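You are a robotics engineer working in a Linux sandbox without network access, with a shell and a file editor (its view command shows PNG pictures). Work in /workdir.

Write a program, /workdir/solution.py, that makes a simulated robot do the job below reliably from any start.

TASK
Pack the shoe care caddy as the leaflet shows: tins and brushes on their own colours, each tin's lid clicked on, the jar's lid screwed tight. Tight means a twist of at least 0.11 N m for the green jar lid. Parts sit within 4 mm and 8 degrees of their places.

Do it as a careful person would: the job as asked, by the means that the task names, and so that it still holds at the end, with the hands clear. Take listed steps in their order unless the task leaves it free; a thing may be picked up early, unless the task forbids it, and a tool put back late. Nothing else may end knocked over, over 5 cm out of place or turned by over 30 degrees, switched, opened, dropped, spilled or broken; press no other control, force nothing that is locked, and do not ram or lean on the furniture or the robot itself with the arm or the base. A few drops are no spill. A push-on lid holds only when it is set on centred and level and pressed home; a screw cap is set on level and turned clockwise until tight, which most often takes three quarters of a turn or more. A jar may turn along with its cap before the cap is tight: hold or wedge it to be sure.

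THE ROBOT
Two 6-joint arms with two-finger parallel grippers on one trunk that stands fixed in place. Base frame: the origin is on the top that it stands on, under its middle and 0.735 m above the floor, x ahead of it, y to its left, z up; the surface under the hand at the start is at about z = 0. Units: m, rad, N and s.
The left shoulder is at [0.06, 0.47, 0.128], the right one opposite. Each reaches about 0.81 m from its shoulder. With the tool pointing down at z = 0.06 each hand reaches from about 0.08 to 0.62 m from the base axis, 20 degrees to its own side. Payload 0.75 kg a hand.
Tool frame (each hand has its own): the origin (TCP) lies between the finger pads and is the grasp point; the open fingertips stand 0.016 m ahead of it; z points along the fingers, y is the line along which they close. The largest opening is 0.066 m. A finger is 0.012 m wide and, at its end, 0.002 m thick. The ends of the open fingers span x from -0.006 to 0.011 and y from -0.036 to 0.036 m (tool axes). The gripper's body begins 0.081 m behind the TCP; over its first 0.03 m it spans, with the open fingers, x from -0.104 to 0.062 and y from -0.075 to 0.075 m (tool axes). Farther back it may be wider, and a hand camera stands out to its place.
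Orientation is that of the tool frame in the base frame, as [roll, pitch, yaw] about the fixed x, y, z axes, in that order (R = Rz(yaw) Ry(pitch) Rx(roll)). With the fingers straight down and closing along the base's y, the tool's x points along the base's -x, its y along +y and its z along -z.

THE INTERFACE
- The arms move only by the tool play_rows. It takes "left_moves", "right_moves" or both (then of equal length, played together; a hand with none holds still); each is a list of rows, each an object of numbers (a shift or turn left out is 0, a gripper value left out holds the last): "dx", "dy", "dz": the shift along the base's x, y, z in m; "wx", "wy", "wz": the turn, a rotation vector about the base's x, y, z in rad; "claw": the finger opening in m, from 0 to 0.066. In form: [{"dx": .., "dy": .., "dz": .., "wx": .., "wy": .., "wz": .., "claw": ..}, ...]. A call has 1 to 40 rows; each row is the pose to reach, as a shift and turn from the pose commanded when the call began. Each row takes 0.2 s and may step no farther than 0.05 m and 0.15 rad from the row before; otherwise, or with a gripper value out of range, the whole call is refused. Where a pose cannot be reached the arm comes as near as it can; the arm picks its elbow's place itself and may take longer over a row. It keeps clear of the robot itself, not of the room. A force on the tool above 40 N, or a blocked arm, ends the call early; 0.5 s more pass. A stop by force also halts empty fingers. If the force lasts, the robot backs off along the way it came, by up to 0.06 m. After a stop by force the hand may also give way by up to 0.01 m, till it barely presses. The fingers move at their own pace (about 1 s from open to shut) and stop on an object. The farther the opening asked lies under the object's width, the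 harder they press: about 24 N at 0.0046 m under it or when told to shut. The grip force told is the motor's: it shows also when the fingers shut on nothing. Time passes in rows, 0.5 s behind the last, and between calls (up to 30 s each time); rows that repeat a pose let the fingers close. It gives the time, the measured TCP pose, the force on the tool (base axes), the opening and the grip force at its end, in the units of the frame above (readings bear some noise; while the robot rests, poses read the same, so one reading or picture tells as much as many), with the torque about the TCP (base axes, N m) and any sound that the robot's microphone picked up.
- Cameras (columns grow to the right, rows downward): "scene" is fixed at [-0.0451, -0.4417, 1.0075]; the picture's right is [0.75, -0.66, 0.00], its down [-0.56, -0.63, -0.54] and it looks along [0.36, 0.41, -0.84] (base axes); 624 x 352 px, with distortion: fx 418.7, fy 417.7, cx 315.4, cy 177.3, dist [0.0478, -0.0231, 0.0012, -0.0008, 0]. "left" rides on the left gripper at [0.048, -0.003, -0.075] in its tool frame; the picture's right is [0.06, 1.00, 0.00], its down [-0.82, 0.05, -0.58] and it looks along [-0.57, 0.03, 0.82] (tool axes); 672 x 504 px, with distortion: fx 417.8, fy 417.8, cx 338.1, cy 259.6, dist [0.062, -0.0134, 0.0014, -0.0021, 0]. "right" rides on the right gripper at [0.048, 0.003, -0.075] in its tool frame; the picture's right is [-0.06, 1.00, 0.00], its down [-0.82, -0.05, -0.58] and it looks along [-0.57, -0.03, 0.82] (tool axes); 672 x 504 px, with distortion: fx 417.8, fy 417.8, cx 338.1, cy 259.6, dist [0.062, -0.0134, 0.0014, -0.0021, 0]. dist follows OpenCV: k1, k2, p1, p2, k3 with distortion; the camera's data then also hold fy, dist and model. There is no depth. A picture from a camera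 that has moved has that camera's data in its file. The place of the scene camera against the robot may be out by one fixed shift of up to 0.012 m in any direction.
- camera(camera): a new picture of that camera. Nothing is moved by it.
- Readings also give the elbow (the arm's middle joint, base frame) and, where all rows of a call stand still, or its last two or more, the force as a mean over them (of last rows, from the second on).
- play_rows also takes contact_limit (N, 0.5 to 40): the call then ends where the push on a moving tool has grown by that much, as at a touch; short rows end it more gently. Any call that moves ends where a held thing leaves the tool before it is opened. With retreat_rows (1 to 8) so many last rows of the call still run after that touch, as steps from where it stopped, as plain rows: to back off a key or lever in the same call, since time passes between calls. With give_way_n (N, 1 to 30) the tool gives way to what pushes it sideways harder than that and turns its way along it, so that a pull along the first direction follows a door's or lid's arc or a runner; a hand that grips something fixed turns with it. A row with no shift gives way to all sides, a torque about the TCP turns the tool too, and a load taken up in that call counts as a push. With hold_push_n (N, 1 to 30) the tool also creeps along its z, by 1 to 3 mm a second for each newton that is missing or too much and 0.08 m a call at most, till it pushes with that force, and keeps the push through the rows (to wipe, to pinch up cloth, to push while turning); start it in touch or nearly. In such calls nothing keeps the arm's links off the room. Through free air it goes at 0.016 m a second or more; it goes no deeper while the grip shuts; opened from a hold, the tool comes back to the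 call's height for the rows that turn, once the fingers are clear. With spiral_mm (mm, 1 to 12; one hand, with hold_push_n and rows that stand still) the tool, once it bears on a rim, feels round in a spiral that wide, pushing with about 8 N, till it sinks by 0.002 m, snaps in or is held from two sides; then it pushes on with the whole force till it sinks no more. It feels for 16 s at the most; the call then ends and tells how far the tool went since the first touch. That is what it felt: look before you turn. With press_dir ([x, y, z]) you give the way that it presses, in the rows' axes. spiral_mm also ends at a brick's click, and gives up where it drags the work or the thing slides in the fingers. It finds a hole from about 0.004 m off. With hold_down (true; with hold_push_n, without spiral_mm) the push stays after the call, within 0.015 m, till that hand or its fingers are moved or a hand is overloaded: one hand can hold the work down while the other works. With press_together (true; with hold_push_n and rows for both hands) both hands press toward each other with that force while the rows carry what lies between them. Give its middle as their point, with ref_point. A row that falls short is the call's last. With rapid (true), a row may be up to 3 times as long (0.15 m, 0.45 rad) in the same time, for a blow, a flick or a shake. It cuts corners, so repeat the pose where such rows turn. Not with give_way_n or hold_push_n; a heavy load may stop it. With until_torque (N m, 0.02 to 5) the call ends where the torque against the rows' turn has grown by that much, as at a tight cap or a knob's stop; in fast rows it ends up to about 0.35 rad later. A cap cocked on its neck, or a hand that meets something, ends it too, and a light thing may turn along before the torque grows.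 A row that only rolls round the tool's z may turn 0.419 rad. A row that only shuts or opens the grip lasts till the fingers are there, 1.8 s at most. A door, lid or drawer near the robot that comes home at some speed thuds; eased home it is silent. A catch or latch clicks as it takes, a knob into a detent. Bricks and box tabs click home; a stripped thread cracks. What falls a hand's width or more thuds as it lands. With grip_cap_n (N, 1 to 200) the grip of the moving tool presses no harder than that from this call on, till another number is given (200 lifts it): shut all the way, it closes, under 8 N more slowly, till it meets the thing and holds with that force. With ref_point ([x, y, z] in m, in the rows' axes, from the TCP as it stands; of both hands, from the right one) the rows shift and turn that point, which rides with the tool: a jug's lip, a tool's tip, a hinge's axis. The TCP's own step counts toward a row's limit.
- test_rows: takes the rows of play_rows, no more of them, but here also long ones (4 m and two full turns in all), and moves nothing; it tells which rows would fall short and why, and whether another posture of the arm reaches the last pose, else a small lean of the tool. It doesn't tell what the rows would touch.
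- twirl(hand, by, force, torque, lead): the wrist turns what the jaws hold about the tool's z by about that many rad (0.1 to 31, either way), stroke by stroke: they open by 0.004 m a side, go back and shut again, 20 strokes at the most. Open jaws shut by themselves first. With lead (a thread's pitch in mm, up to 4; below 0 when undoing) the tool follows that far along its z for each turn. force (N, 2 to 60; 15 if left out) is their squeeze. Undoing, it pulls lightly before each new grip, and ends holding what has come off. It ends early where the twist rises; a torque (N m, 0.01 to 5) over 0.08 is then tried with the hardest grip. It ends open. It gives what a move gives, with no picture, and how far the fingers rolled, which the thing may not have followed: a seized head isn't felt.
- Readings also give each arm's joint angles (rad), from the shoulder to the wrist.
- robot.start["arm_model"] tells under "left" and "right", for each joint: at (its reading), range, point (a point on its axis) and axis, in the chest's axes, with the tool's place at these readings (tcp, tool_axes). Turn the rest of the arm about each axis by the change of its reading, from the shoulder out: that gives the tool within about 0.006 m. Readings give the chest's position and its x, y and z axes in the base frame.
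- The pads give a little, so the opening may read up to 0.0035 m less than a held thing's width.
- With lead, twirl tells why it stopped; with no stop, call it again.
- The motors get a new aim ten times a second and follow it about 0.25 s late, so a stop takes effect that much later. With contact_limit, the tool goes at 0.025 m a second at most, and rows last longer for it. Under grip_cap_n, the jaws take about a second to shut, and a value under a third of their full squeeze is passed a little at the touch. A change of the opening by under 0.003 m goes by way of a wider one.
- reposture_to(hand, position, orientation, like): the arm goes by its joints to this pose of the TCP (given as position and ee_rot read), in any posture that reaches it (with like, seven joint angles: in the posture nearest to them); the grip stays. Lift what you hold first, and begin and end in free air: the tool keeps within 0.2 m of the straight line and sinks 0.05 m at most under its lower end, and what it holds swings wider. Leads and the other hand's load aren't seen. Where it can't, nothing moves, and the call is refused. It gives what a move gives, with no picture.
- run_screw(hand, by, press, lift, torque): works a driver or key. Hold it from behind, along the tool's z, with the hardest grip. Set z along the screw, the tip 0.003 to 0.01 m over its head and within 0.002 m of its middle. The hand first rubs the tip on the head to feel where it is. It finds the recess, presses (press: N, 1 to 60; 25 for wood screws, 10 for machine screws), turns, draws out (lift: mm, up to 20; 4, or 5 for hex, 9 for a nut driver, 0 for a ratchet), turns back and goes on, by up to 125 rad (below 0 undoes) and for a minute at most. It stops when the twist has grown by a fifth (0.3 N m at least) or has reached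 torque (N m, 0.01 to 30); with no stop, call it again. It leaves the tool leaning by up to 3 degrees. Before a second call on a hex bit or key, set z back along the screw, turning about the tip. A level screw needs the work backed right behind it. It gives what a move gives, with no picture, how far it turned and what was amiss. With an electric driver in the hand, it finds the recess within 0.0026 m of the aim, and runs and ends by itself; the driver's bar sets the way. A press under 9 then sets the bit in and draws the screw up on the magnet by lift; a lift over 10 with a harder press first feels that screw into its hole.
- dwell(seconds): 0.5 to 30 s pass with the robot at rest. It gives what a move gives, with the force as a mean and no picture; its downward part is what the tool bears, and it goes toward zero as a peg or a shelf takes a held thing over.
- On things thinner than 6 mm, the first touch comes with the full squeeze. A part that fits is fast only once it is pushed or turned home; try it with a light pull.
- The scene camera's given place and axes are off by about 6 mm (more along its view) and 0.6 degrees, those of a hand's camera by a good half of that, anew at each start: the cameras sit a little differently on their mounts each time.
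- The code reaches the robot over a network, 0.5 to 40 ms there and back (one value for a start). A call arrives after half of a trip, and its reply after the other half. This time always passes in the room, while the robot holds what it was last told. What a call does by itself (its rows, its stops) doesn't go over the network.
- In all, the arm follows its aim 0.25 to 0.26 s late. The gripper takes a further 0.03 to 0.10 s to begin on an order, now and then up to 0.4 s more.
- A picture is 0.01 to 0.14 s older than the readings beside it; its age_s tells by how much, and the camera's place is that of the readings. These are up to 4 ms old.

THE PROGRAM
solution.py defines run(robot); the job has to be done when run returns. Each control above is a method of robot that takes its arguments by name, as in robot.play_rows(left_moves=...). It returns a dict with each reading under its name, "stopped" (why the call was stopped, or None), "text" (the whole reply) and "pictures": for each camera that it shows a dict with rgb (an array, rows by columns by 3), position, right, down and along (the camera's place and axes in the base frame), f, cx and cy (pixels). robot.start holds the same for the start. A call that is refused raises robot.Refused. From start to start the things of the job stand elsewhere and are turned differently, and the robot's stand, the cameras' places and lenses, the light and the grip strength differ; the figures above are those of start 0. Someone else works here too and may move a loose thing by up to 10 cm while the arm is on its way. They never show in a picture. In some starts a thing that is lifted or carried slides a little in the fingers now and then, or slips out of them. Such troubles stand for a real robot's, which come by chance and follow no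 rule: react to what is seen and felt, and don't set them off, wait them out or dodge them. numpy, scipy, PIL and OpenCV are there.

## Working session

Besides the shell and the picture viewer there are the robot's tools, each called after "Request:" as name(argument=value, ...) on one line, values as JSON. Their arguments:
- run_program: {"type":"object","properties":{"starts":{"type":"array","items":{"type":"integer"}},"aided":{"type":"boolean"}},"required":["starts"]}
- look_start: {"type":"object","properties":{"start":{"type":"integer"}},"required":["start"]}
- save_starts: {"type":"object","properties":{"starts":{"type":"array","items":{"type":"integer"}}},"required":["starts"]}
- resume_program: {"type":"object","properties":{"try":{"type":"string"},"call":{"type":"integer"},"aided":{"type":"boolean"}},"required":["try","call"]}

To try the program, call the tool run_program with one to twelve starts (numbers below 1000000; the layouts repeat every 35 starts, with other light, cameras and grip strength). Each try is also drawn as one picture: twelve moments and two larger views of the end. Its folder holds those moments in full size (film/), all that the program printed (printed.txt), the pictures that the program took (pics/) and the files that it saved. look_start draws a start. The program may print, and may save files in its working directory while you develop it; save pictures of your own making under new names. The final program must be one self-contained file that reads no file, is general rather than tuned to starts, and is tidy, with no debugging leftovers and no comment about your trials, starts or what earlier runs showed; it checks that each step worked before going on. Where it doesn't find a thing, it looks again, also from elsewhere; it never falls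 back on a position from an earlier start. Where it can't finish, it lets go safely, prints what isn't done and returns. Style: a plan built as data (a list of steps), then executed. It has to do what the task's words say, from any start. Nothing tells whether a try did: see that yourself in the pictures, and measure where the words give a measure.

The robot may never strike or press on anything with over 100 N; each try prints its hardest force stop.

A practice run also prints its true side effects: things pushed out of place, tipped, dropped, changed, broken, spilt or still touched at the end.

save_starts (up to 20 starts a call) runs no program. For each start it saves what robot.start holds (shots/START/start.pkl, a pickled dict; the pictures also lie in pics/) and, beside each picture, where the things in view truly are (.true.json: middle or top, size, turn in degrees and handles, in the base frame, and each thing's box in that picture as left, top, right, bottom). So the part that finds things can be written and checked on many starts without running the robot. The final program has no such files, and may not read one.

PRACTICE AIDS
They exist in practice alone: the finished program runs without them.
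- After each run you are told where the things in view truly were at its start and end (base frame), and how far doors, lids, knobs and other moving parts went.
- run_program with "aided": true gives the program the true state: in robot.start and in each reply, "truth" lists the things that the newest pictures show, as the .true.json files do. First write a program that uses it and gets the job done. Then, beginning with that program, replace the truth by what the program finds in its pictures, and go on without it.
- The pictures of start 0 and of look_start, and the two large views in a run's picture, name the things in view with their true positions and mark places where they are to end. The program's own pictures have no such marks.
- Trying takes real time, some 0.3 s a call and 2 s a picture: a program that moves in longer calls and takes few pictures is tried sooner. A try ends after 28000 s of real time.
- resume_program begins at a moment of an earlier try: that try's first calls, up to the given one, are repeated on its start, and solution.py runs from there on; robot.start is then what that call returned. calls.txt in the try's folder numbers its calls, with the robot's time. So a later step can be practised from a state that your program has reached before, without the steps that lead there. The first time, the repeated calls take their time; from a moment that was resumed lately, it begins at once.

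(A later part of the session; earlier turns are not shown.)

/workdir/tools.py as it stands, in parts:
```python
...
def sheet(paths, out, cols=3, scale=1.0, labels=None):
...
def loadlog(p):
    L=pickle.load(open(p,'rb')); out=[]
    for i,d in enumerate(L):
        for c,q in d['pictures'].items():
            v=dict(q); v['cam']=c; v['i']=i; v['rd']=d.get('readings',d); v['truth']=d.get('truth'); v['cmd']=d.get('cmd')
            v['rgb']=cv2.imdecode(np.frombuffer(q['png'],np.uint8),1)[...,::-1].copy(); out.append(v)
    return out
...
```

```bash
cd /workdir && cat edges.py fitcal.py cam.py devlog.py tools.py an1.py
```

```text
import numpy as np,cv2
from cam import *
from scipy.ndimage import map_coordinates
def seg(a,b,step=0.005,trim=0.0015):
    a=np.array(a,float);b=np.array(b,float);L=np.linalg.norm(b-a);t=(b-a)/L
    n=max(2,int(round(L/step))) if step>0 else int(-step)
    s=np.linspace(trim,L-trim,n)
    return a+s[:,None]*t,np.tile(t,(n,1))
def circ(c,r,n):
    a=np.arange(n)*2*np.pi/n
    return np.c_[c[0]+r*np.cos(a),c[1]+r*np.sin(a),np.full(n,c[2])],np.c_[-np.sin(a),np.cos(a),0*a]
def rect(c,hx,hy,nx,ny):
    k=[np.array(c)+[a*hx,b*hy,0] for a,b in((-1,-1),(1,-1),(1,1),(-1,1))]
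    o=[seg(k[i],k[(i+1)%4],-(nx if i%2==0 else ny)) for i in range(4)]
    return np.vstack([x[0] for x in o]),np.vstack([x[1] for x in o])
G0=dict(zd=30,xr=53,xt=-59.5,yr=114,yb=38,yy=-37,rt=26,xj=-59.5,yj=-115.5,hj=22.7,xb=11,yk=78.5,ye=-78.5,bx=18,by=57,xh=75.5,ys=-126.5,rs=13.8,yer=-59.7,ex=10.7,ey=20.5,yh=9,hx=3.8,hy=12.4,y1=70.5,y2=128.7,rd=7.5,zt=54,zf=20,mx=9,my=0,mhx=160,mhy=440,hX=97)
def caddy_edges(G,eye):
    g={k:v/1000 for k,v in G.items()}; zd=g['zd']; zt=g['zt']; o=[]; hX=g['hX']
    for k in('yr','yb','yy'): o.append((k,)+circ((g['xt'],g[k],zd),g['rt'],36))
    o.append(('jar',)+rect((g['xj'],g['yj'],zd),g['hj'],g['hj'],8,8))
    for k in('yk','ye'): o.append((k,)+rect((g['xb'],g[k],zd),g['bx'],g['by'],7,18))
    o.append(('stick',)+circ((g['xh'],g['ys'],zt),g['rs'],24))
    o.append(('er',)+rect((g['xh'],g['yer'],zt),g['ex'],g['ey'],5,8))
    o.append(('horn',)+rect((g['xh'],g['yh'],zt),g['hx'],g['hy'],2,6))
    for k in('y1','y2'): o.append((k,)+circ((g['xh'],g[k],zt),g['rd'],16))
    S=lambda a,b,n:o.append(('out',)+seg(a,b,-n,0.004))
    z=0.008 if eye[0]<-hX else zd
    S((-hX,-.16,z),(-hX,.16,z),40) if z==zd else o.append(('low',)+seg((-hX,-.16,z),(-hX,.16,z),-40,.004))
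    if eye[0]<hX: S((hX,-.16,zt),(hX,.16,zt),40)
    for sg in(-1,1):
        if eye[1]*sg<0.16:
            S((-hX,sg*.16,zd),(g['xr']-.01,sg*.16,zd),20); S((g['xr'],sg*.16,zt),(hX,sg*.16,zt),8)
    if eye[0]>g['xr']+0.01: S((g['xr'],-.16,zt),(g['xr'],.16,zt),30)
    mx,my,a,b=g['mx'],g['my'],g['mhx'],g['mhy']
    for sg in(-1,1):
        z=0.008
        if (eye[0]-mx)*sg<a: o.append(('mat',)+seg((mx+sg*a,my-b,z),(mx+sg*a,my+b,z),-70))
        if (eye[1]-my)*sg<b: o.append(('mat',)+seg((mx-a,my+sg*b,z),(mx+a,my+sg*b,z),-26))
    return np.vstack([x[1] for x in o]),np.vstack([x[2] for x in o]),np.concatenate([[x[0]]*len(x[1]) for x in o])
def hit_box(P,eye,lo,hi):
    d=eye-P; d=np.where(np.abs(d)<1e-9,1e-9,d)
    a=(np.array(lo)-P)/d; b=(np.array(hi)-P)/d
    t0=np.minimum(a,b).max(1); t1=np.maximum(a,b).min(1)
    return (t1>np.maximum(t0,0.004))&(t0<1)
def field(rgb,s=0.8):
    im=cv2.GaussianBlur(rgb.astype(np.float32),(0,0),s)
    return im
def normals(c,P,T):
    U=c.proj(P); t=c.proj(P+T*1e-4)-U; t/=np.linalg.norm(t,axis=1)[:,None]+1e-12
    return U,np.c_[t[:,1],-t[:,0]]
def profile(im,U,N,L,step=0.5):
    s=np.arange(-L-1,L+1.01,step)
    Q=(U[:,None]+N[:,None]*s[None,:,None]).astype(np.float32)
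    pr=cv2.remap(im,Q[...,0],Q[...,1],cv2.INTER_CUBIC,borderMode=cv2.BORDER_REPLICATE)
    k=int(1/step)
    return s[k:-k],np.linalg.norm(pr[:,2*k:]-pr[:,:-2*k],axis=2)/2,pr[:,k:-k]
def search(im,U,N,L,thr=3):
    s,g,_=profile(im,U,N,L)
    sc=np.where((g[:,1:-1]>g[:,2:])&(g[:,1:-1]>=g[:,:-2])&(g[:,1:-1]>thr),np.minimum(g[:,1:-1],12)*np.exp(-0.5*(s[1:-1]/L*1.8)**2),0)
    k=sc.argmax(1)+1; i=np.arange(len(U)); a,b,c=g[i,k-1],g[i,k],g[i,k+1]
    return s[k]+0.25*(a-c)/np.minimum(a-2*b+c,-1e-6),sc.max(1)>0
def coarse(rgb,U,N,mask,rng=60,angs=np.radians(np.arange(-6,6.1,1.5)),scales=(0.96,1,1.04)):
    im=cv2.GaussianBlur(cv2.resize(rgb,None,fx=.5,fy=.5,interpolation=cv2.INTER_AREA).astype(np.float32),(0,0),0.9)
    gx=cv2.Sobel(im,-1,1,0,scale=1/8); gy=cv2.Sobel(im,-1,0,1,scale=1/8); r=rng//2
    m=cv2.resize(mask.astype(np.uint8),None,fx=.5,fy=.5,interpolation=cv2.INTER_NEAREST)>0
    F=[]
    for k in range(8):
        a=k*np.pi/8; al=np.linalg.norm(gx*np.cos(a)+gy*np.sin(a),axis=2); ac=np.linalg.norm(-gx*np.sin(a)+gy*np.cos(a),axis=2)
        F.append(np.pad(np.where(m,1.5,np.clip(al-ac,0,9)).astype(np.float32),2*r+40,constant_values=1.5))
    b=np.round(np.arctan2(N[:,1],N[:,0])/np.pi*8).astype(int)%8; ctr=U.mean(0); best=(-1,)
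    for a in angs:
      for sc in scales:
        M=sc*np.array([[np.cos(a),-np.sin(a)],[np.sin(a),np.cos(a)]]); W=(U-ctr)@M.T+ctr
        w=np.round((W-0.5)/2).astype(int)+r+40; S=np.zeros((2*r+1,2*r+1),np.float32)
        for (x,y),k in zip(w,b): S+=F[k][y:y+2*r+1,x:x+2*r+1]
        iy,ix=np.unravel_index(S.argmax(),S.shape)
        if S.max()>best[0]: best=(S.max(),W+2*np.array([ix-r,iy-r]))
    return best[0]/len(U),best[1]
from tools import *; from edges import *
from scipy.optimize import least_squares
import sys
def fingermask(V):
    m=np.percentile(np.array([v['rgb'].max(2) for v in V]),85,axis=0)<120
    m=cv2.morphologyEx(m.astype(np.uint8),cv2.MORPH_OPEN,np.ones((5,5)))
    return cv2.dilate(m,np.ones((9,9)))>0
def visible(c,P,C,mask,G,marg=6):
    U=c.proj(P+C); ok=(U[:,0]>marg)&(U[:,0]<672-marg)&(U[:,1]>marg)&(U[:,1]<504-marg)&((P+C-c.p)@c.R[:,2]>0.02)
    ui=np.clip(U,0,[671,503]).astype(int); ok&=~mask[ui[:,1],ui[:,0]]
    e=c.p-C
    ok&=~hit_box(P,e,(G['xr']/1e3,-.1595,0),(.0965,.1595,.0535))&~hit_box(P,e,(-.0965,-.1595,0),(.0965,.1595,.0295))
    return ok
def refine(v,c,C,mask,G,Ls=(5,3,2,2)):
    im=field(v['rgb']); eye=c.p-C
    for L in Ls:
        P,T,K=caddy_edges(G,eye); ok=visible(c,P,C,mask,G)&(K!='low'); idx=np.where(ok)[0]
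        U,N=normals(c,P[ok]+C,T[ok]); s,f=search(im,U,N,L); Q=(U+N*s[:,None])[f]; N=N[f]; idx=idx[f]
        r=least_squares(lambda x:((c.moved(x).proj(P[idx]+C)-Q)*N).sum(1),np.zeros(6),loss='cauchy',f_scale=L/5,x_scale=0.01)
        c=c.moved(r.x)
    return c,dict(idx=idx,Q=Q,N=N,eye=eye,res=r.fun,K=K[idx],n=ok.sum())
if __name__=='__main__':
  out=[]
  for s,C in ((3,(.358,.042)),(4,(.358,.042)),(5,(.358,-.008)),(10,(.308,-.008))):
    V=loadlog(f'runs/006_start{s}/log.pkl'); C=np.r_[C,0]
    for h in('left','right'):
        W=[v for v in V if v['cam']==h and v['i']>0]; mask=fingermask(W)
        for v in W:
            c=Cam(v); P,T,K=caddy_edges(G0,c.p-C); ok=visible(c,P,C,mask&False,G0,0)&(K!='mat')
            if ok.sum()<200: continue
            P=P[ok][::2]+C; U,N=normals(c,P,T[ok][::2]); sc,Wp=coarse(v['rgb'],U,N,mask)
            r=least_squares(lambda x:np.r_[(c.moved(x).proj(P)-Wp).ravel(),x[:3]*500],np.zeros(6),x_scale=0.01)
            c2,inf=refine(v,c.moved(r.x),C,mask,G0,(8,5,3,2,2))
            inl=(np.abs(inf['res'])<0.7).sum()
            print(s,h,v['i'],f'{sc:.1f}',inf['n'],inl,((c2.p-c.p)*1e3).round(1),np.degrees(logr(c2.R@c.R.T)).round(2))
            v2={k:x for k,x in v.items() if k not in('rgb','truth')}
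            out.append(dict(s=s,h=h,v=v2,p=c2.p,R=c2.R,C=C,inf=inf,q=inl/inf['n'],mask=np.packbits(mask)))
  pickle.dump(out,open('cal1.pkl','wb'))
import numpy as np,cv2
from kin import *
class Cam:
    """R: columns right, down, along in world; p: position"""
    def __init__(s,v,p=None,R=None):
        s.f=np.array([v['f'],v['fy']]); s.c=np.array([v['cx'],v['cy']]); s.d=np.array(v['dist'],float)
        s.p=np.array(v['position'],float) if p is None else p
        if R is None:
            U,_,W=np.linalg.svd(np.array([v['right'],v['down'],v['along']]).T); R=U@W
        s.R=R; s.v=v
    def moved(s,x):
        return Cam(s.v,s.p+x[:3],rot(x[3:6])@s.R)
    def proj(s,P):
        Q=(np.asarray(P)-s.p)@s.R
        z=np.maximum(Q[...,2],1e-3); x=Q[...,0]/z; y=Q[...,1]/z
        r2=np.minimum(x*x+y*y,2.5); k1,k2,p1,p2,_=s.d
        g=1+k1*r2+k2*r2*r2
        return np.stack([x*g+2*p1*x*y+p2*(r2+2*x*x),y*g+p1*(r2+2*y*y)+2*p2*x*y],-1)*s.f+s.c
    def ray(s,U):
        U=np.asarray(U,float); K=np.array([[s.f[0],0,s.c[0]],[0,s.f[1],s.c[1]],[0,0,1]])
        n=cv2.undistortPoints(U.reshape(-1,1,2),K,s.d)[:,0]
        return (np.c_[n,np.ones(len(n))]@s.R.T).reshape(U.shape[:-1]+(3,))
    def plane(s,U,z):
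        d=s.ray(U); return s.p+d*((z-s.p[2])/d[...,2])[...,None]
import pickle,cv2,numpy as np
class Logged:
    """dev-only wrapper: records every call and reply"""
    def __init__(s,robot):
        s.r=robot; s.start=robot.start; s.Refused=robot.Refused; s.log=[]; s.last=robot.start; s.notes=[]
        s.rec('start',{},robot.start)
    def rec(s,name,kw,r):
        d={k:v for k,v in r.items() if k!='pictures'}
        d['pictures']={c:{**{k:v for k,v in p.items() if k!='rgb'},'png':cv2.imencode('.jpg',p['rgb'][...,::-1],[1,97,cv2.IMWRITE_JPEG_SAMPLING_FACTOR,cv2.IMWRITE_JPEG_SAMPLING_FACTOR_444])[1].tobytes() if s.jpg else cv2.imencode('.png',p['rgb'][...,::-1])[1].tobytes()} for c,p in r.get('pictures',{}).items()}
        d['call']=name; d['kw']=kw
        if 'left_position' in r: s.last=r
        else: d['readings']={k:v for k,v in s.last.items() if k not in('pictures','truth','arm_model')}
        s.log.append(d); return r
    jpg=False
    def __getattr__(s,name):
        return lambda **kw: s.rec(name,kw,getattr(s.r,name)(**kw))
    def save(s): pickle.dump(s.log,open('log.pkl','wb'))
import cv2, numpy as np, json, pickle, glob
def sheet(paths, out, cols=3, scale=1.0, labels=None):
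    ims=[]
    for i,p in enumerate(paths):
        im=cv2.imread(p) if isinstance(p,str) else p.copy()
        if scale!=1: im=cv2.resize(im,None,fx=scale,fy=scale,interpolation=cv2.INTER_CUBIC if scale>1 else cv2.INTER_AREA)
        lab=labels[i] if labels else (p if isinstance(p,str) else str(i))
        cv2.putText(im,str(lab)[-40:],(3,14),0,0.45,(0,0,255),1,cv2.LINE_AA)
        ims.append(im)
    h=max(i.shape[0] for i in ims); w=max(i.shape[1] for i in ims)
    rows=(len(ims)+cols-1)//cols
    S=np.zeros((rows*h,cols*w,3),np.uint8)
    for k,im in enumerate(ims):
        S[k//cols*h:k//cols*h+im.shape[0],k%cols*w:k%cols*w+im.shape[1]]=im
    cv2.imwrite(out,S)
def loadlog(p):
    L=pickle.load(open(p,'rb')); out=[]
    for i,d in enumerate(L):
        for c,q in d['pictures'].items():
            v=dict(q); v['cam']=c; v['i']=i; v['rd']=d.get('readings',d); v['truth']=d.get('truth'); v['cmd']=d.get('cmd')
            v['rgb']=cv2.imdecode(np.frombuffer(q['png'],np.uint8),1)[...,::-1].copy(); out.append(v)
    return out
def crop(img,x0,y0,x1,y1,k=3,grid=20):
    im=cv2.resize(np.ascontiguousarray(img[y0:y1,x0:x1]),None,fx=k,fy=k,interpolation=cv2.INTER_CUBIC)
    if grid:
        for x in range(-(-x0//grid)*grid,x1,grid):
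            X=int((x-x0+.5)*k); cv2.line(im,(X,0),(X,8),(255,0,255),1); cv2.putText(im,str(x),(X-10,20),0,0.35,(255,0,255),1)
        for y in range(-(-y0//grid)*grid,y1,grid):
            Y=int((y-y0+.5)*k); cv2.line(im,(0,Y),(8,Y),(255,0,255),1); cv2.putText(im,str(y),(10,Y+4),0,0.35,(255,0,255),1)
    return im
import pickle,numpy as np,glob,sys
np.set_printoptions(linewidth=200,suppress=True)
for d in sorted(glob.glob(f'runs/{sys.argv[1]}_*')):
    o=pickle.load(open(d+'/out.pkl','rb'))
    for k in ('long','vert','small','fix0','fix1'):
        E=np.array([x[1] for x in o if x[0]==k])*1e3; T=np.array([x[2] for x in o if x[0]==k])*1e3
        print(k,np.sqrt((E**2).mean(0)).round(1),np.sqrt((T**2).mean(0)).round(1))
    for x in o[1:19]: print(x[0].ljust(6),(x[3]*1e3).round(0),(x[1]*1e3).round(1))
```

View /workdir/start0/pics/000_scene.png

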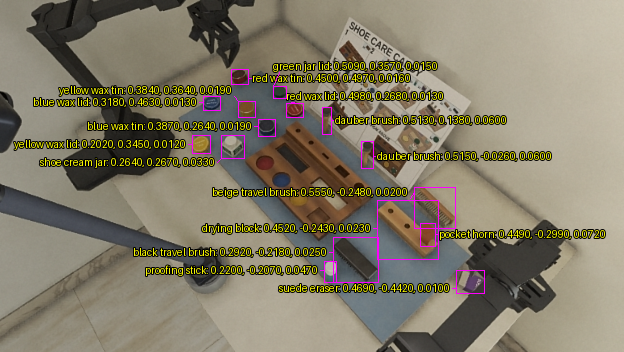

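```bash
cd /workdir && ls v runs runs/004_start0/pics | head -120; cat dump.py; python3 dump.py | head -120; python3 an1.py 008 | head -50
```

```text
runs:
002_start1
004_start0
005_start1
006_start10
006_start3
006_start4
006_start5
007_start4
008_start4
008_start5

runs/004_start0/pics:
000_left.json
000_left.png
000_right.json
000_right.png
000_scene.json
000_scene.png
002_left.json
002_left.png
004_left.json
004_left.png
006_left.json
006_left.png
009_left.json
009_left.png
011_left.json
011_left.png
013_left.json
013_left.png
015_left.json
015_left.png
018_left.json
018_left.png
019_scene.json
019_scene.png

v:
a.png
s0.png
import json,glob,collections
T={}
for s in range(40):
    d={}
    for c in ['scene','left','right']:
        for t in json.load(open(f'shots/{s}/pics/000_{c}.true.json'))['things']:
            k=(t['name'],tuple(t.get('centre',[])))
            d[k]=t
    T[s]=list(d.values())
json.dump(T,open('truth_all.json','w'))
names=sorted({t['name'] for s in T for t in T[s]})
print(names)
for n in names:
    print('==',n, [t['size'] for t in T[0] if t['name']==n][:1])
    out=[]
    for s in range(35):
        for t in T[s]:
            if t['name']==n:
                c=t['centre']
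                out.append(f"{s}:({c[0]*1000:.0f},{c[1]*1000:.0f},{c[2]*1000:.0f})y{t['yaw']:.0f}"+(f" T{t['tilt']}" if t['tilt'] else ''))
    print(' '.join(out))
print({k for s in T for t in T[s] for k in t})
print([ (s,len(T[s])) for s in T if len(T[s])!=16])
['beige travel brush', 'black travel brush', 'blue wax lid', 'blue wax tin', 'blue work board', 'dauber brush', 'drying block', 'green jar lid', 'pocket horn', 'proofing stick', 'red wax lid', 'red wax tin', 'shoe care caddy', 'shoe cream jar', 'suede eraser', 'yellow wax lid', 'yellow wax tin']
== beige travel brush [[0.12, 0.04, 0.034]]
0:(555,-248,20)y-94 T81 1:(196,-327,23)y67 T10 2:(318,-329,25)y-96 3:(483,-378,25)y163 4:(220,-314,25)y-108 5:(358,-330,25)y-69 6:(314,-268,25)y-88 7:(436,-404,24)y113 T7 8:(205,-360,25)y-41 T9 9:(211,-353,25)y-154 10:(269,-319,25)y163 11:(364,-218,25)y-88 12:(385,-221,25)y-88 13:(512,-252,25)y-90 14:(364,-218,25)y-88 15:(158,-261,25)y-60 16:(191,-239,23)y121 T8 17:(283,-262,25)y-175 18:(318,-476,17)y3 19:(364,-218,25)y-88 20:(338,-241,25)y0 21:(364,-306,25)y126 22:(270,-236,25)y138 23:(551,-243,23)y-41 T6 24:(364,-218,25)y-88 25:(556,-228,22)y28 T5 26:(358,-331,25)y83 27:(364,-218,25)y-88 28:(334,-413,23)y-16 T10 29:(298,-260,25)y-158 30:(375,-483,17)y166 31:(275,-473,23)y-51 T6 32:(314,-268,25)y-88 33:(364,-218,25)y-88 34:(194,-101,23)y65 T9
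== black travel brush [[0.12, 0.04, 0.034]]
0:(292,-218,25)y-88 2:(199,-358,24)y42 T8 3:(200,-197,24)y-141 T8 4:(346,-210,25)y35 5:(233,-245,25)y12 6:(195,-278,25)y-16 7:(232,-210,25)y-81 8:(292,-218,25)y-88 9:(345,-193,25)y-171 10:(328,-475,17)y-9 11:(211,-355,25)y-133 12:(290,-416,23)y-75 T6 13:(190,-251,23)y58 T8 14:(198,-170,23)y104 T13 15:(326,-488,21)y-44 T5 16:(356,-197,25)y-80 17:(500,-354,17)y88 18:(187,-275,25)y-178 19:(277,-239,25)y89 20:(257,-454,17)y-33 21:(262,-286,25)y80 22:(147,-175,23)y99 T14 23:(330,-260,25)y-3 24:(262,-242,25)y-122 25:(242,-229,25)y48 26:(204,-192,25)y130 T9 27:(291,-305,25)y-89 28:(350,-236,25)y141 29:(189,-269,25)y-86 30:(342,-222,25)y-132 31:(299,-324,25)y105 32:(209,-283,25)y178 33:(198,-336,24)y-70 T11 34:(231,-332,25)y12
== blue wax lid [[0.054, 0.054, 0.01]]
0:(318,463,13)y148 1:(425,548,5)y140 2:(416,464,13)y112 3:(257,268,13)y22 4:(264,546,5)y60 5:(206,265,13)y38 T17 6:(220,410,13)y-102 7:(227,447,13)y-172 8:(201,316,11)y-115 T15 9:(378,458,13)y-90 10:(250,312,13)y30 11:(414,531,5)y13 12:(197,328,11)y-130 T13 13:(204,231,12)y71 T16 14:(345,326,13)y-110 15:(208,503,5)y-74 16:(388,365,13)y-12 17:(214,340,13)y-39 18:(304,285,13)y-73 19:(287,541,5)y160 20:(216,453,13)y-168 21:(279,489,11)y-115 T14 22:(276,457,9)y-169 T9 23:(268,485,12)y150 T16 24:(267,425,13)y154 25:(405,458,13)y-177 26:(237,453,13)y-140 27:(196,292,10)y-114 T12 28:(322,252,13)y-61 29:(243,494,10)y-168 T12 30:(346,372,13)y81 31:(217,370,13)y-118 32:(249,380,13)y-85 33:(198,174,11)y-133 T13 34:(543,410,10)y146 T11
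== blue wax tin [[0.05, 0.05, 0.022]]
0:(387,264,19)y-90 1:(443,419,19)y9 2:(498,442,19)y156 3:(552,307,11)y56 4:(212,44,19)y-138 5:(202,-4,18)y-56 T18 6:(253,266,19)y125 7:(200,372,17)y-7 T16 8:(403,570,11)y150 9:(214,316,19)y-117 10:(141,83,16)y-154 T12 11:(439,339,19)y160 12:(457,261,19)y-19 13:(385,363,19)y29 14:(191,151,16)y38 T12 15:(351,199,19)y137 16:(211,85,19)y91 17:(591,366,11)y-62 18:(532,297,11)y171 19:(418,252,19)y13 20:(334,253,19)y-5 21:(475,368,19)y-171 22:(374,195,19)y15 23:(195,119,16)y-55 T14 24:(366,299,19)y3 25:(218,396,19)y65 26:(193,131,16)y33 T13 27:(497,150,19)y-94 28:(437,405,19)y5 29:(237,360,19)y-178 30:(192,65,16)y179 T13 31:(259,206,19)y17 32:(167,363,19)y172 33:(488,278,19)y-5 34:(403,295,19)y99
== blue work board []
4:(367,42,4)y-90 19:(367,42,4)y-90 26:(367,42,4)y-90
== dauber brush [[0.026, 0.026, 0.104]]
0:(513,138,60)y64 0:(515,-26,60)y129 1:(152,-71,10)y96 T86 1:(304,-330,60)y152 2:(511,149,60)y-81 2:(501,-32,60)y-107 3:(534,-224,52)y20 3:(228,-359,60)y66 4:(554,-224,52)y52 4:(353,-415,52)y-58 5:(156,-324,14)y82 T91 5:(424,-421,60)y-6 6:(468,-284,60)y35 6:(180,-435,60)y-52 7:(322,-311,60)y146 7:(525,-253,60)y83 8:(379,-152,60)y-45 8:(310,-323,60)y-131 9:(315,-413,52)y84 9:(421,-450,10)y-174 T86 10:(358,-404,60)y-1 10:(231,-228,60)y139 11:(226,-137,60)y151 11:(413,-355,60)y-79 12:(309,-199,60)y121 12:(473,-385,60)y-173 13:(380,-434,52)y-21 13:(566,-198,52)y122 14:(386,-387,60)y-35 14:(560,-239,52)y156 15:(240,-281,60)y-25 15:(453,-293,60)y38 16:(543,-224,52)y-169 16:(299,-421,52)y11 17:(457,-217,60)y9 17:(147,-159,52)y124 18:(435,-499,10)y-5 T86 18:(496,-270,52)y119 19:(314,-325,60)y179 19:(346,-414,52)y154 20:(200,15,52)y-29 20:(512,-298,60)y-10 21:(256,-450,10)y7 T86 21:(502,-127,60)y143 22:(172,-42,60)y115 22:(438,-60,60)y-137 23:(240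,-281,60)y110 23:(326,-413,52)y-81 24:(281,-336,60)y-79 24:(355,-316,60)y-136 25:(226,-95,60)y-156 25:(544,-302,52)y-101 26:(539,-268,52)y-25 26:(459,-396,60)y-16 27:(579,-345,10)y91 T86 27:(510,-8,60)y49 28:(487,-307,60)y130 28:(453,-143,60)y91 29:(105,11,10)y64 T86 29:(261,-437,52)y-53 30:(345,-310,60)y-150 30:(197,-179,52)y110 31:(184,-324,60)y-124 31:(183,-233,60)y157 32:(148,-190,52)y2 32:(457,-275,60)y-98 33:(509,-259,60)y144 33:(213,-152,60)y75 34:(285,-231,60)y-50 34:(516,-179,60)y-86
== drying block [[0.165, 0.045, 0.03]]
0:(452,-243,23)y-90 1:(452,-243,23)y-90 2:(452,-243,23)y-90 6:(402,-293,23)y-90 7:(452,-243,23)y-90 11:(452,-243,23)y-90 16:(452,-243,23)y-90 20:(452,-243,23)y-90 29:(402,-243,23)y-90
== green jar lid [[0.041, 0.041, 0.014]]
0:(509,357,15)y-105 1:(538,432,12)y-39 T16 2:(550,317,7)y171 3:(320,364,15)y-6 4:(374,348,15)y10 5:(446,332,15)y-109 6:(445,218,15)y-2 7:(597,319,7)y18 8:(532,381,13)y105 T21 9:(477,411,15)y-96 10:(227,451,11)y135 T12 11:(539,417,12)y-120 T15 12:(516,426,15)y127 13:(319,236,15)y-180 14:(505,184,15)y147 15:(443,243,15)y62 16:(308,417,15)y76 17:(401,352,15)y166 18:(382,301,15)y-149 19:(504,446,15)y-91 20:(301,415,15)y-149 21:(568,415,7)y70 22:(499,257,7)y-39 23:(446,501,11)y-47 T12 24:(597,328,7)y6 25:(476,423,15)y81 26:(459,422,15)y88 27:(230,370,15)y-66 28:(202,326,13)y-178 T20 29:(599,340,7)y160 30:(466,450,15)y91 31:(402,266,15)y-2 32:(454,382,15)y-153 33:(344,350,15)y77 34:(233,423,15)y-100
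== pocket horn [[0.038, 0.008, 0.12]]
0:(449,-299,72)y-90 T2 1:(449,-299,72)y-90 T2 2:(449,-299,72)y-90 T2 3:(449,-299,72)y-90 T2 4:(449,-299,72)y-90 T2 5:(449,-349,72)y-90 T2 6:(399,-349,72)y-90 T2 7:(449,-299,72)y-90 T2 8:(449,-299,72)y-90 T2 9:(449,-299,72)y-90 T2 10:(399,-349,72)y-90 T2 11:(449,-299,72)y-90 T2 12:(449,-299,72)y-90 T2 13:(449,-299,72)y-90 T2 14:(449,-299,72)y-90 T2 15:(399,-349,72)y-90 T2 16:(449,-299,72)y-90 T2 17:(399,-349,72)y-90 T2 18:(399,-349,72)y-90 T2 19:(449,-299,72)y-90 T2 20:(449,-299,72)y-90 T2 21:(449,-299,72)y-90 T2 22:(399,-349,72)y-90 T2 23:(449,-299,72)y-90 T2 24:(449,-299,72)y-90 T2 25:(449,-299,72)y-90 T2 27:(449,-299,72)y-90 T2 28:(449,-299,72)y-90 T2 29:(399,-299,72)y-90 T2 30:(449,-299,72)y-90 T2 31:(399,-349,72)y-90 T2 32:(399,-349,72)y-90 T2 33:(449,-299,72)y-90 T2 34:(449,-299,72)y-90 T2
== proofing stick [[0.026, 0.026, 0.078]]
0:(220,-207,47)y61 1:(500,-71,47)y-100 2:(159,-191,13)y-90 T90 3:(225,-289,47)y152 4:(344,-308,47)y61 5:(514,-361,47)y120 6:(523,-383,13)y91 T90 7:(514,-132,47)y72 8:(234,-207,47)y-176 9:(514,-229,47)y-166 10:(435,-85,47)y-165 11:(509,-198,47)y94 12:(418,-389,47)y70 13:(279,-397,47)y-36 14:(472,-358,47)y-23 15:(329,-267,47)y-149 16:(580,-283,13)y93 T90 17:(278,-502,39)y74 18:(234,-325,47)y102 20:(259,-327,47)y-119 21:(477,-428,39)y-159 22:(411,-432,47)y101 23:(495,-372,47)y-131 24:(154,-110,13)y-91 T90 25:(209,-343,47)y34 26:(579,-330,13)y-90 T90 27:(168,-340,13)y61 T90 28:(241,-201,47)y71 29:(117,-328,13)y74 T90 30:(402,-391,47)y162 31:(454,-76,47)y-100 32:(392,-492,13)y-175 T90 33:(274,-351,47)y-54 34:(441,-358,47)y-148
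== red wax lid [[0.054, 0.054, 0.01]]
0:(498,268,13)y-104 1:(376,250,13)y0 2:(203,112,12)y108 T16 3:(201,348,11)y-82 T14 4:(279,383,13)y144 5:(214,382,13)y33 6:(411,385,13)y30 7:(480,443,13)y109 8:(202,144,12)y-107 T15 9:(563,328,5)y39 10:(142,279,10)y-31 T11 11:(214,113,13)y162 12:(432,428,13)y-97 13:(355,481,13)y-134 14:(226,370,13)y-172 15:(279,293,13)y24 16:(283,561,5)y-103 17:(372,453,9)y-76 T10 18:(421,419,13)y31 19:(199,323,11)y-152 T14 20:(552,353,9)y124 T9 21:(237,305,13)y-6 22:(152,343,12)y-25 T15 23:(355,520,5)y-151 24:(211,92,13)y175 25:(192,264,10)y-134 T11 26:(256,332,13)y44 27:(292,484,12)y146 T17 28:(327,431,13)y-35 29:(148,101,11)y90 T13 30:(214,318,13)y11 31:(419,437,12)y-140 T15 32:(392,278,13)y-85 33:(324,540,5)y134 34:(271,265,13)y-47
== red wax tin [[0.05, 0.05, 0.022]]
0:(450,497,16)y-112 T12 1:(218,479,19)y78 2:(383,374,19)y98 3:(298,499,15)y68 T12 4:(600,362,11)y-142 5:(558,442,11)y24 6:(449,280,19)y94 7:(332,415,19)y28 8:(411,444,19)y158 9:(319,575,11)y99 10:(465,321,19)y-73 11:(288,490,17)y31 T16 12:(366,569,11)y-5 13:(447,451,19)y-167 14:(531,407,18)y128 T19 15:(440,493,11)y33 16:(487,439,19)y153 17:(354,212,19)y155 18:(150,236,17)y-162 T17 19:(517,325,19)y127 20:(316,528,11)y49 21:(614,335,11)y65 22:(248,290,19)y27 23:(463,418,19)y12 24:(377,466,19)y37 25:(399,346,19)y104 26:(342,468,19)y-139 27:(319,355,19)y83 28:(414,329,19)y174 29:(384,472,19)y103 30:(520,356,19)y9 31:(418,336,19)y141 32:(300,288,19)y111 33:(220,423,19)y-97 34:(259,544,11)y102
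== shoe care caddy []
3:(358,42,31)y-90 4:(358,42,31)y-90 5:(358,-8,31)y-90 8:(358,42,31)y-90 9:(358,42,31)y-90 10:(308,-8,31)y-90 12:(358,42,31)y-90 13:(358,42,31)y-90 14:(358,42,31)y-90 15:(308,-8,31)y-90 17:(308,-8,31)y-90 18:(308,-8,31)y-90 19:(358,42,31)y-90 21:(358,42,31)y-90 22:(308,-8,31)y-90 23:(358,42,31)y-90 24:(358,42,31)y-90 25:(358,42,31)y-90 26:(358,42,31)y-90 27:(358,42,31)y-90 28:(358,42,31)y-90 30:(358,42,31)y-90 31:(308,-8,31)y-90 32:(308,-8,31)y-90 33:(358,42,31)y-90 34:(358,42,31)y-90
== shoe cream jar [[0.044, 0.044, 0.049]]
0:(264,267,33)y-79 1:(550,326,28)y180 T12 2:(489,242,33)y173 3:(622,390,25)y8 5:(362,341,33)y43 6:(339,213,33)y144 7:(191,169,30)y165 T12 8:(457,260,33)y-153 9:(428,316,33)y131 10:(432,394,33)y-86 11:(192,433,30)y173 T14 12:(501,-21,33)y-124 13:(614,334,25)y16 14:(565,302,25)y-107 15:(557,263,25)y-40 16:(306,347,33)y-151 17:(317,379,33)y-71 18:(341,391,33)y-146 19:(226,425,33)y-63 20:(410,298,33)y93 21:(507,118,33)y-171 22:(446,19,33)y20 23:(440,292,33)y111 24:(475,420,33)y51 25:(500,256,33)y-120 26:(539,417,30)y-87 T16 27:(214,87,33)y-41 28:(507,335,33)y83 29:(338,276,33)y65 30:(400,506,29)y70 T10 31:(453,27,33)y-22 32:(508,308,28)y-112 T11 33:(502,71,33)y-179 34:(303,350,33)y135
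== suede eraser [[0.04, 0.02, 0.058]]
0:(469,-442,10)y21 T90 1:(175,-148,14)y-133 T95 2:(408,-387,37)y-144 3:(221,-112,37)y-32 4:(421,-384,37)y18 5:(238,-470,29)y163 6:(166,-196,37)y-36 7:(168,-52,10)y97 T90 8:(511,-203,37)y-134 9:(571,-302,10)y-81 T90 10:(460,-340,37)y-13 11:(343,-349,37)y-88 12:(158,-310,10)y66 T90 13:(233,-354,37)y-82 14:(292,-435,10)y136 T90 15:(324,-330,37)y-167 16:(159,-85,20)y-176 T90 17:(159,-273,37)y-53 18:(177,-381,37)y-104 19:(453,-440,10)y-2 T90 20:(413,-363,37)y0 21:(337,-427,29)y-116 22:(199,-418,37)y-175 23:(377,-481,29)y96 24:(506,-459,29)y-119 25:(409,-366,37)y-101 26:(221,-314,37)y145 27:(441,-380,37)y18 28:(221,-146,37)y-154 29:(207,-365,37)y46 30:(443,-352,37)y-3 31:(509,-312,14)y-143 T98 32:(521,-354,10)y-112 T90 33:(231,-211,37)y-2 34:(508,-375,37)y-144
== yellow wax lid [[0.054, 0.054, 0.01]]
0:(202,345,12)y-27 T15 1:(272,373,13)y-149 2:(202,419,12)y124 T15 3:(201,79,11)y152 T15 4:(449,334,13)y172 5:(327,481,5)y-99 6:(149,327,11)y89 T14 7:(369,260,13)y-23 8:(299,264,13)y-60 9:(331,324,13)y-93 10:(144,-23,10)y33 T12 11:(337,383,13)y152 12:(328,427,13)y90 13:(256,436,13)y-50 14:(339,533,5)y16 15:(474,385,13)y80 16:(568,321,5)y-94 17:(236,443,10)y10 T12 18:(160,-4,13)y1 19:(495,538,5)y-97 20:(206,247,13)y152 T17 21:(198,115,11)y-143 T13 22:(424,429,13)y-122 23:(351,299,13)y-25 24:(198,206,11)y-147 T13 25:(192,168,10)y66 T11 26:(341,244,13)y-89 27:(399,410,13)y-10 28:(201,411,11)y-124 T14 29:(160,196,13)y-63 30:(191,188,10)y-21 T11 31:(313,298,13)y-173 32:(148,-56,11)y55 T13 33:(194,336,10)y118 T12 34:(447,497,10)y127 T11
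== yellow wax tin [[0.05, 0.05, 0.022]]
0:(384,364,19)y-170 1:(211,273,19)y-16 2:(195,508,11)y39 3:(467,495,16)y-60 T13 4:(375,438,19)y89 5:(605,288,11)y-65 6:(146,177,16)y-45 T14 7:(457,294,19)y150 8:(237,441,19)y135 9:(192,134,16)y13 T13 10:(338,311,19)y40 11:(209,354,19)y-92 12:(204,159,18)y-174 T20 13:(190,314,15)y-172 T12 14:(433,401,19)y-89 15:(163,313,19)y-103 16:(213,223,19)y-57 17:(452,113,19)y-103 18:(151,310,17)y-83 T17 19:(387,347,19)y-90 20:(440,472,19)y72 21:(362,495,16)y20 T13 22:(498,330,15)y101 T11 23:(545,348,15)y-152 T12 24:(194,351,16)y-1 T13 25:(285,566,11)y62 26:(416,341,19)y-109 27:(550,404,15)y-128 T10 28:(211,205,19)y-172 29:(255,258,19)y-132 30:(211,422,19)y177 31:(153,268,18)y51 T20 32:(340,199,19)y-144 33:(615,319,11)y35 34:(426,409,19)y-142
{'centre', 'yaw', 'size', 'name', 'foot_top_z', 'box', 'tilt'}
[(1, 15)]
long [19.  13.8 27.7 16.1 26.  16. ] [ 0.8  1.6 11.3 19.9  9.5  2.8]
vert [1.9 5.8 7.5 2.9 3.9 3.7] [1.1 0.9 3.2 7.3 5.5 3.1]
small [2.5 4.2 3.6 1.8 3.5 2.7] [0.8 0.7 1.5 3.6 5.6 1.5]
fix0 [2.3 4.9 5.  2.8 3.7 3.7] [0.9 0.7 1.9 4.2 5.4 2.7]
fix1 [2.4 4.9 4.1 2.5 3.4 3.3] [0.7 0.6 1.9 4.  4.6 3. ]
vert   [   0.   -2.  103.   -0. -100.   -1.] [  0.   11.8  -3.3 -11.   -0.4   0.8]
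fix0   [  0.  12.  -3. -11.  -0.   1.] [  0.   -2.2  -3.3 -11.   -0.4   0.8]
fix1   [  0.  -2.  -3. -11.  -0.   1.] [ 0.  -2.2  4.7  2.  -0.4  0.8]
small  [-0.  5.  1.  0. -6. -1.] [-0.5  1.5 -1.7 -2.  -0.8 -0.5]
fix0   [-0.  2. -2. -2. -1. -1.] [-0.5  1.5 -1.7 -2.   1.2 -0.5]
fix1   [-0.  2. -2. -2.  1. -1.] [-0.5 -2.5  0.3  1.   1.2 -0.5]
vert   [   0.    2. -102.    0.  100.    1.] [ 2.  -1.3  6.  -1.  -2.7  0.9]
fix0   [ 2. -1.  6. -1. -3.  1.] [ 0.  -1.3  4.   0.  -1.7  1.9]
fix1   [ 0. -1.  4.  0. -2.  2.] [ 0.   0.7 -3.  -1.   2.3  1.9]
small  [-0.  5. -3. -0. -2. -0.] [ 1.8 -4.1  4.  -2.   1.1 -0.2]
fix0   [ 2. -4.  4. -2.  1. -0.] [-4.2  0.9 -3.  -2.  -3.9 -3.2]
fix1   [-4.  1. -3. -2. -4. -3.] [ 2.8  0.9  2.  -0.   1.1  3.8]
vert   [   0.   -2.  102.   -0. -100.   -1.] [ 0.   5.4 -6.1  1.  -0.3 -3. ]
fix0   [ 0.  5. -6.  1. -0. -3.] [ 0.   0.4 -2.1 -6.   1.7 -3. ]
fix1   [ 0.  0. -2. -6.  2. -3.] [2.  0.4 0.9 5.  1.7 2. ]
small  [ 0.  3. -5. -0.  2.  0.] [ 2.2 -1.7 -0.4 -2.   0.   0.2]
fix0   [ 2. -2. -0. -2.  0.  0.] [ 2.2 -1.7 -0.4  2.   0.   0.2]
fix1   [ 2. -2. -0.  2.  0.  0.] [ 0.2 -1.7 -0.4 -4.   0.   2.2]
long [11.4  8.3 23.3 13.1 19.4  8.2] [ 1.4  1.1  8.9 16.3  6.3  4.1]
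vert [2.5 5.1 9.8 1.9 5.3 3.8] [1.  0.9 3.2 6.4 6.  3.3]
small [1.8 6.9 4.7 1.1 3.6 2.8] [0.8 0.8 2.6 4.  4.6 2. ]
fix0 [2.6 6.2 5.9 1.8 5.3 2.9] [0.7 0.7 2.  4.4 5.8 2.3]
fix1 [2.1 5.5 4.  1.8 4.3 3. ] [0.8 0.9 1.8 5.4 5.3 2.5]
vert   [  -0.   -2.  103.   -0. -100.   -1.] [-0.   4.9  4.5  2.  -2.4 -2.9]
fix0   [-0.  5.  5.  2. -2. -3.] [-0.  -6.1 -2.5 -0.   2.6  2.1]
fix1   [-0. -6. -2. -0.  3.  2.] [-0.  -4.1  8.5 -1.  -6.4 -0.9]
small  [-0.  5.  1. -0. -6. -1.] [ 1.5  4.5 -7.7 -0.   3.2 -0.5]
fix0   [ 2.  5. -8. -0.  3. -1.] [-1.5 -2.5  4.3 -0.   0.2 -4.5]
fix1   [-1. -2.  4. -0.  0. -5.] [ 1.5  6.5 -3.7  1.   1.2 -0.5]
vert   [   0.    2. -103.    0.  100.    1.] [ 2.  -3.7  0.3  0.  -0.6 -1.1]
fix0   [ 2. -4.  0.  0. -1. -1.] [ 2.  -1.7  1.3 -1.  -0.6  2.9]
fix1   [ 2. -2.  1. -1. -1.  3.] [-3.   3.3  0.3  0.   1.4 -3.1]
small  [-0.  5. -3. -0. -2. -0.] [ 0.8 -2.2  2.1  2.   1.   1.8]
fix0   [ 1. -2.  2.  2.  1.  2.] [ 2.8 -2.2  2.1 -3.  -4.  -1.2]
fix1   [ 3. -2.  2. -3. -4. -1.] [ 2.8 -2.2  2.1  2.   3.   3.8]
vert   [   0.   -2.  103.   -0. -100.   -1.] [-2.   6.6 -4.1  2.   0.6 -2.7]
fix0   [-2.  7. -4.  2.  1. -3.] [-2.  -2.4 -2.1  2.  -0.4 -2.7]
fix1   [-2. -2. -2.  2. -0. -3.] [ 0.   4.6 -0.1 -3.   2.6 -2.7]
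small  [ 0.  3. -5. -0.  2.  0.] [ 2.2 -1.6 -3.3  1.   2.   0.2]
fix0   [ 2. -2. -3.  1.  2.  0.] [ 2.2 -1.6  4.7 -0.  -0.   4.2]
fix1   [ 2. -2.  5. -0. -0.  4.] [ 0.2  0.4 -2.3  1.  -1.   0.2]
```

```bash
cd /workdir && python3 -c "
from tools import *
V=loadlog('runs/006_start4/log.pkl')
W=[v for v in V if v['cam']!='scene']
print(len(W))
sel=[W[i] for i in (3,10,20,40,50,65)]
sheet([v['rgb'][...,::-1].copy() for v in sel],'v/a.png',3,1.0,[v['cam']+str(v['i']) for v in sel])
print(V[0]['truth'][:3] if V[0]['truth'] else None)
"; cat runs/004_start0/calls.txt | head -30; ls runs/004_start0 runs/004_start0/film
```

```text
74
[{'name': 'red wax tin', 'centre': [0.6, 0.362, 0.011], 'size': [0.05, 0.05, 0.022], 'yaw': -142.0, 'tilt': 0, 'foot_top_z': [0.0, 0.022]}, {'name': 'blue wax tin', 'centre': [0.212, 0.044, 0.019], 'size': [0.05, 0.05, 0.022], 'yaw': -138.0, 'tilt': 0, 'foot_top_z': [0.008, 0.03]}, {'name': 'yellow wax tin', 'centre': [0.375, 0.438, 0.019], 'size': [0.05, 0.05, 0.022], 'yaw': 89.0, 'tilt': 0, 'foot_top_z': [0.008, 0.03]}]
1 1.6 s play_rows
2 1.6 s camera
3 3.2 s play_rows
4 3.2 s camera
5 4.4 s play_rows
6 4.4 s camera
7 5.9 s play_rows
8 5.9 s camera
9 7.1 s play_rows
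10 7.2 s camera
11 8.5 s play_rows
12 8.6 s camera
13 10.5 s play_rows
14 10.6 s camera
15 11.8 s play_rows
16 11.8 s camera
17 11.9 s camera
runs/004_start0:
calls.txt
film
film.png
pics
printed.txt
solution.py

runs/004_start0/film:
00_0s.png
01_0s.png
02_6s.png
03_6s.png
04_6s.png
05_12s.png
06_12s.png
07_12s.png
08_12s.png
09_12s.png
10_12s.png
11_12s.png
```

View /workdir/v/a.png

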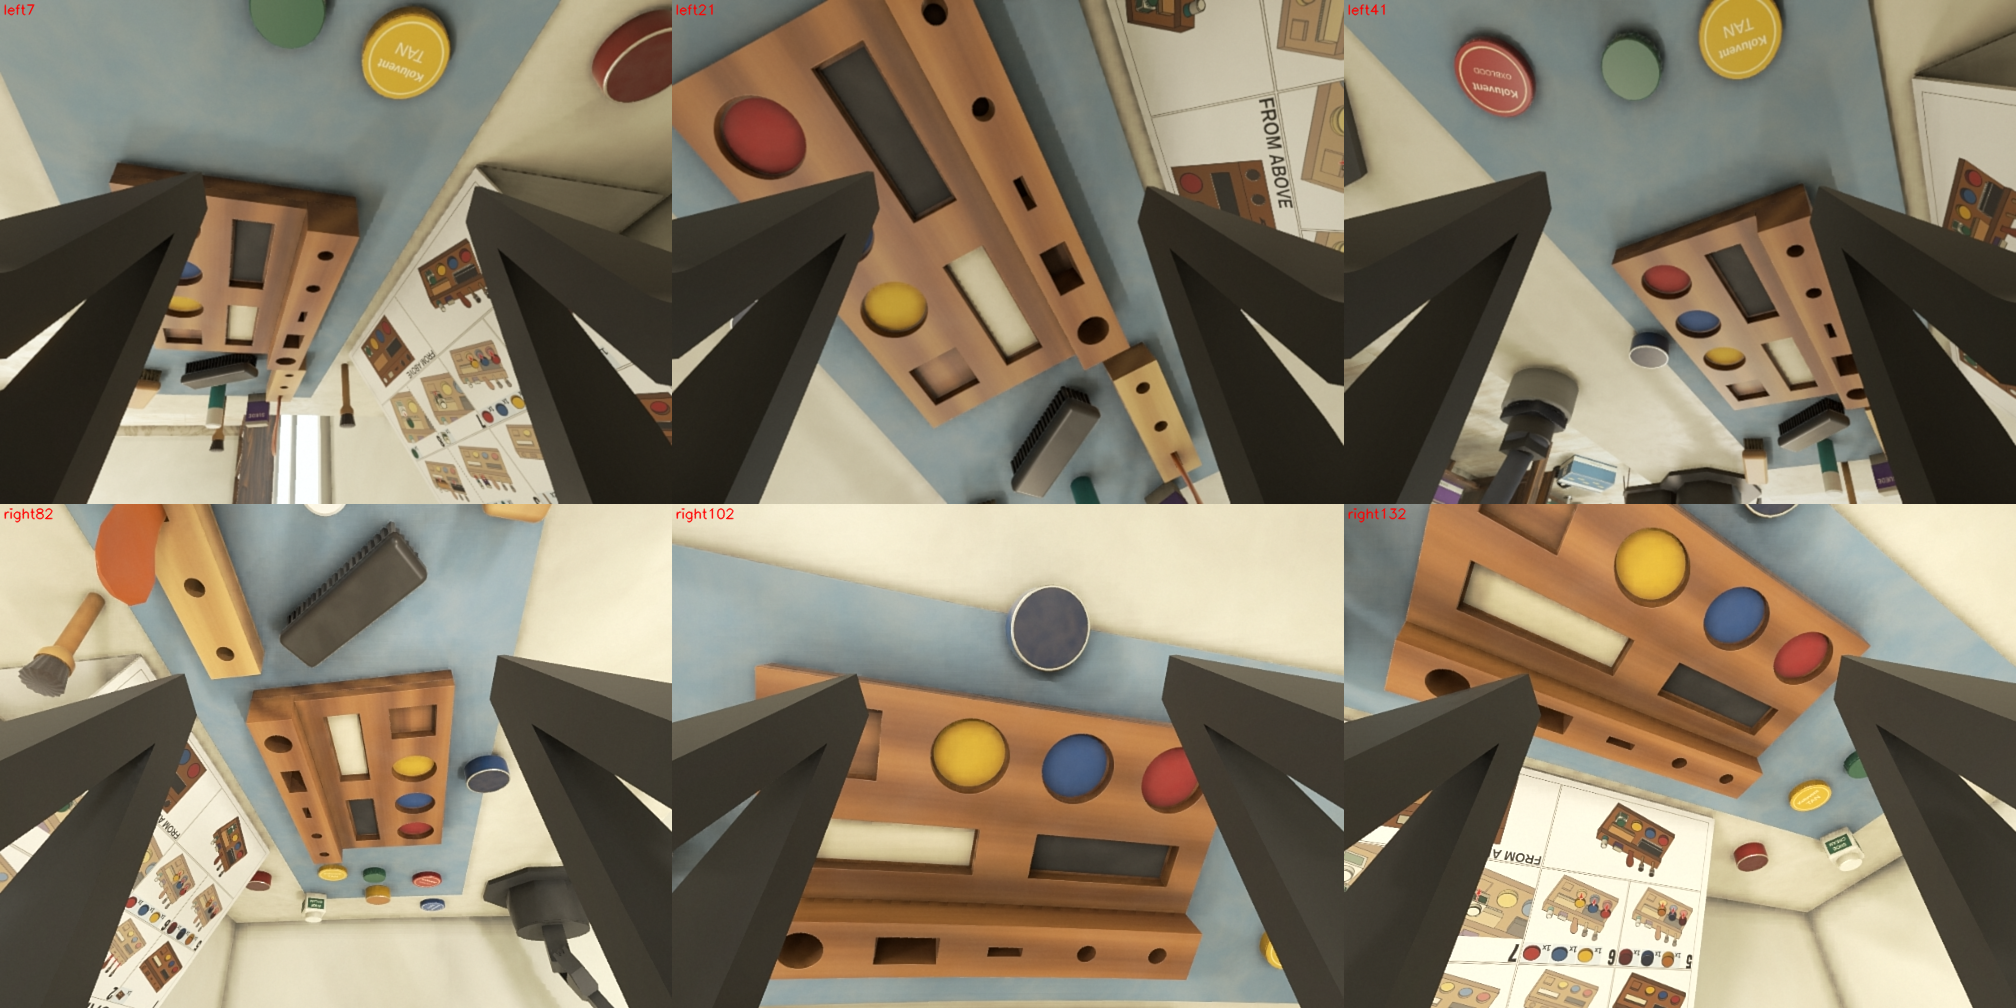

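```bash
cd /workdir && cat > crops.py <<'E'
from tools import *; from cam import *
import sys
D=pickle.load(open('cal3.pkl','rb'))
print(type(D), (D.keys() if isinstance(D,dict) else (len(D),D[0].keys())))
E
python3 crops.py; cat bundle.py; cat errm.py | head -30
```

```text
<class 'dict'> dict_keys([(3, 'left'), (3, 'right'), (4, 'left'), (4, 'right'), (5, 'left'), (5, 'right'), (10, 'left'), (10, 'right')])
from fitcal import *
out=[o for o in pickle.load(open('cal1.pkl','rb')) if o['q']>0.55 and o['inf']['n']>250]
G=dict(G0); keys=[k for k in G if k not in('zf','zt','mhy')]
for o in out: o['rgb']=cv2.imdecode(np.frombuffer(o['v']['png'],np.uint8),1)[...,::-1].copy(); o['m']=np.unpackbits(o['mask']).reshape(504,672)>0
for it in range(4):
    H=np.zeros((len(keys),)*2); b=np.zeros(len(keys)); allr=[];allk=[]
    for o in out:
        c,inf=refine({'rgb':o['rgb']},Cam(o['v'],o['p'],o['R']),o['C'],o['m'],G,(2.5,2)); o['p'],o['R'],o['inf']=c.p,c.R,inf
        def res(c,G): return ((c.proj(caddy_edges(G,inf['eye'])[0][inf['idx']]+o['C'])-inf['Q'])*inf['N']).sum(1)
        r=res(c,G); w=1/np.sqrt(1+(r/.4)**2)
        A=np.array([(res(c.moved(np.eye(6)[i]*1e-5),G)-r)/1e-5 for i in range(6)]).T*w[:,None]
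        B=np.array([(res(c,{**G,k:G[k]+.01})-r)/.01 if len(caddy_edges({**G,k:G[k]+.01},inf['eye'])[0])==len(caddy_edges(G,inf['eye'])[0]) else 0*r for k in keys]).T*w[:,None]
        Pj=lambda M:M-A@np.linalg.lstsq(A,M,rcond=None)[0]
        B=Pj(B); H+=B.T@B; b+=B.T@(r*w); allr.append(r); allk.append(inf['K'])
    d=-np.linalg.solve(H+1e-3*np.eye(len(keys)),b)
    for k,x in zip(keys,d): G[k]=round(G[k]+x,2)
    r=np.concatenate(allr);K=np.concatenate(allk)
    print(np.median(np.abs(r)),{k:float(v) for k,v in G.items()})
print({k:(round(float(np.median(r[K==k])),2),round(float(np.median(abs(r[K==k]))),2)) for k in set(K)})
for o in out: del o['rgb'],o['m']
pickle.dump((G,out),open('cal2.pkl','wb'))
from tools import *; from cam import *
from scipy.optimize import least_squares
np.set_printoptions(linewidth=200,suppress=True)
G,out=pickle.load(open('cal2.pkl','rb'))
D={}
for o in out: D.setdefault((o['s'],o['h']),[]).append(o)
data={}
for (s,h),O in D.items():
    st=pickle.load(open(f'shots/{s}/start.pkl','rb')); ch=Chain(st,h); L=[]
    for o in O:
        rd=o['v']['rd']; c=Cam(o['v']); p=np.array(rd[h+'_position']); R=Ro.from_euler('xyz',rd[h+'_ee_rot']).as_matrix()
        q=np.array(rd[h+'_joint angles'])[J]
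        pf,Rf=ch.fk(q)
        L.append(dict(i=o['v']['i'],q=q,p=p,R=R,cp=c.p,cR=c.R,tp=o['p'],tR=o['R'],m=(c.p-p)@R,mR=R.T@c.R,fk=np.r_[(pf-p)*1e3,np.degrees(logr(Rf@R.T))],F=np.r_[rd[h+'_ft_force'],rd[h+'_moment']],cmd=o['v']['cmd'][h],n=o['inf']['n']))
    m=np.array([l['m'] for l in L]); print(s,h,len(L),'mount',m.mean(0)*1e3,m.std(0)*1e3,np.degrees(logr(L[0]['mR'])).round(2),'fk',np.array([l['fk'] for l in L]).std(0).round(2))
    data[s,h]=(ch,L)
pickle.dump(data,open('cal3.pkl','wb'))
for (s,h),(ch,L) in data.items():
    def res(x,mode):
        r=[]
        for l in L:
            p0,R0=ch.fk(l['q']); p1,R1=ch.fk(l['q']+x[:6]); dR=R1@R0.T
            p=l['p']+p1-p0; R=dR@l['R']
            cp=p+R@(l['m']+x[6:9]); cR=R@rot(x[9:12])@l['mR']
            if mode: cp=rot(x[15:18])@(cp-ch.pt[1])+ch.pt[1]+x[12:15]; cR=rot(x[15:18])@cR
            r.append(np.r_[(l['tp']-cp)*1e3,np.degrees(logr(l['tR']@cR.T))*4])
        return np.array(r)
    for mode in (0,1):
        r=least_squares(lambda x:np.r_[res(x,mode).ravel(),x*10],np.zeros(18),loss='soft_l1')
        e=res(r.x,mode)
```

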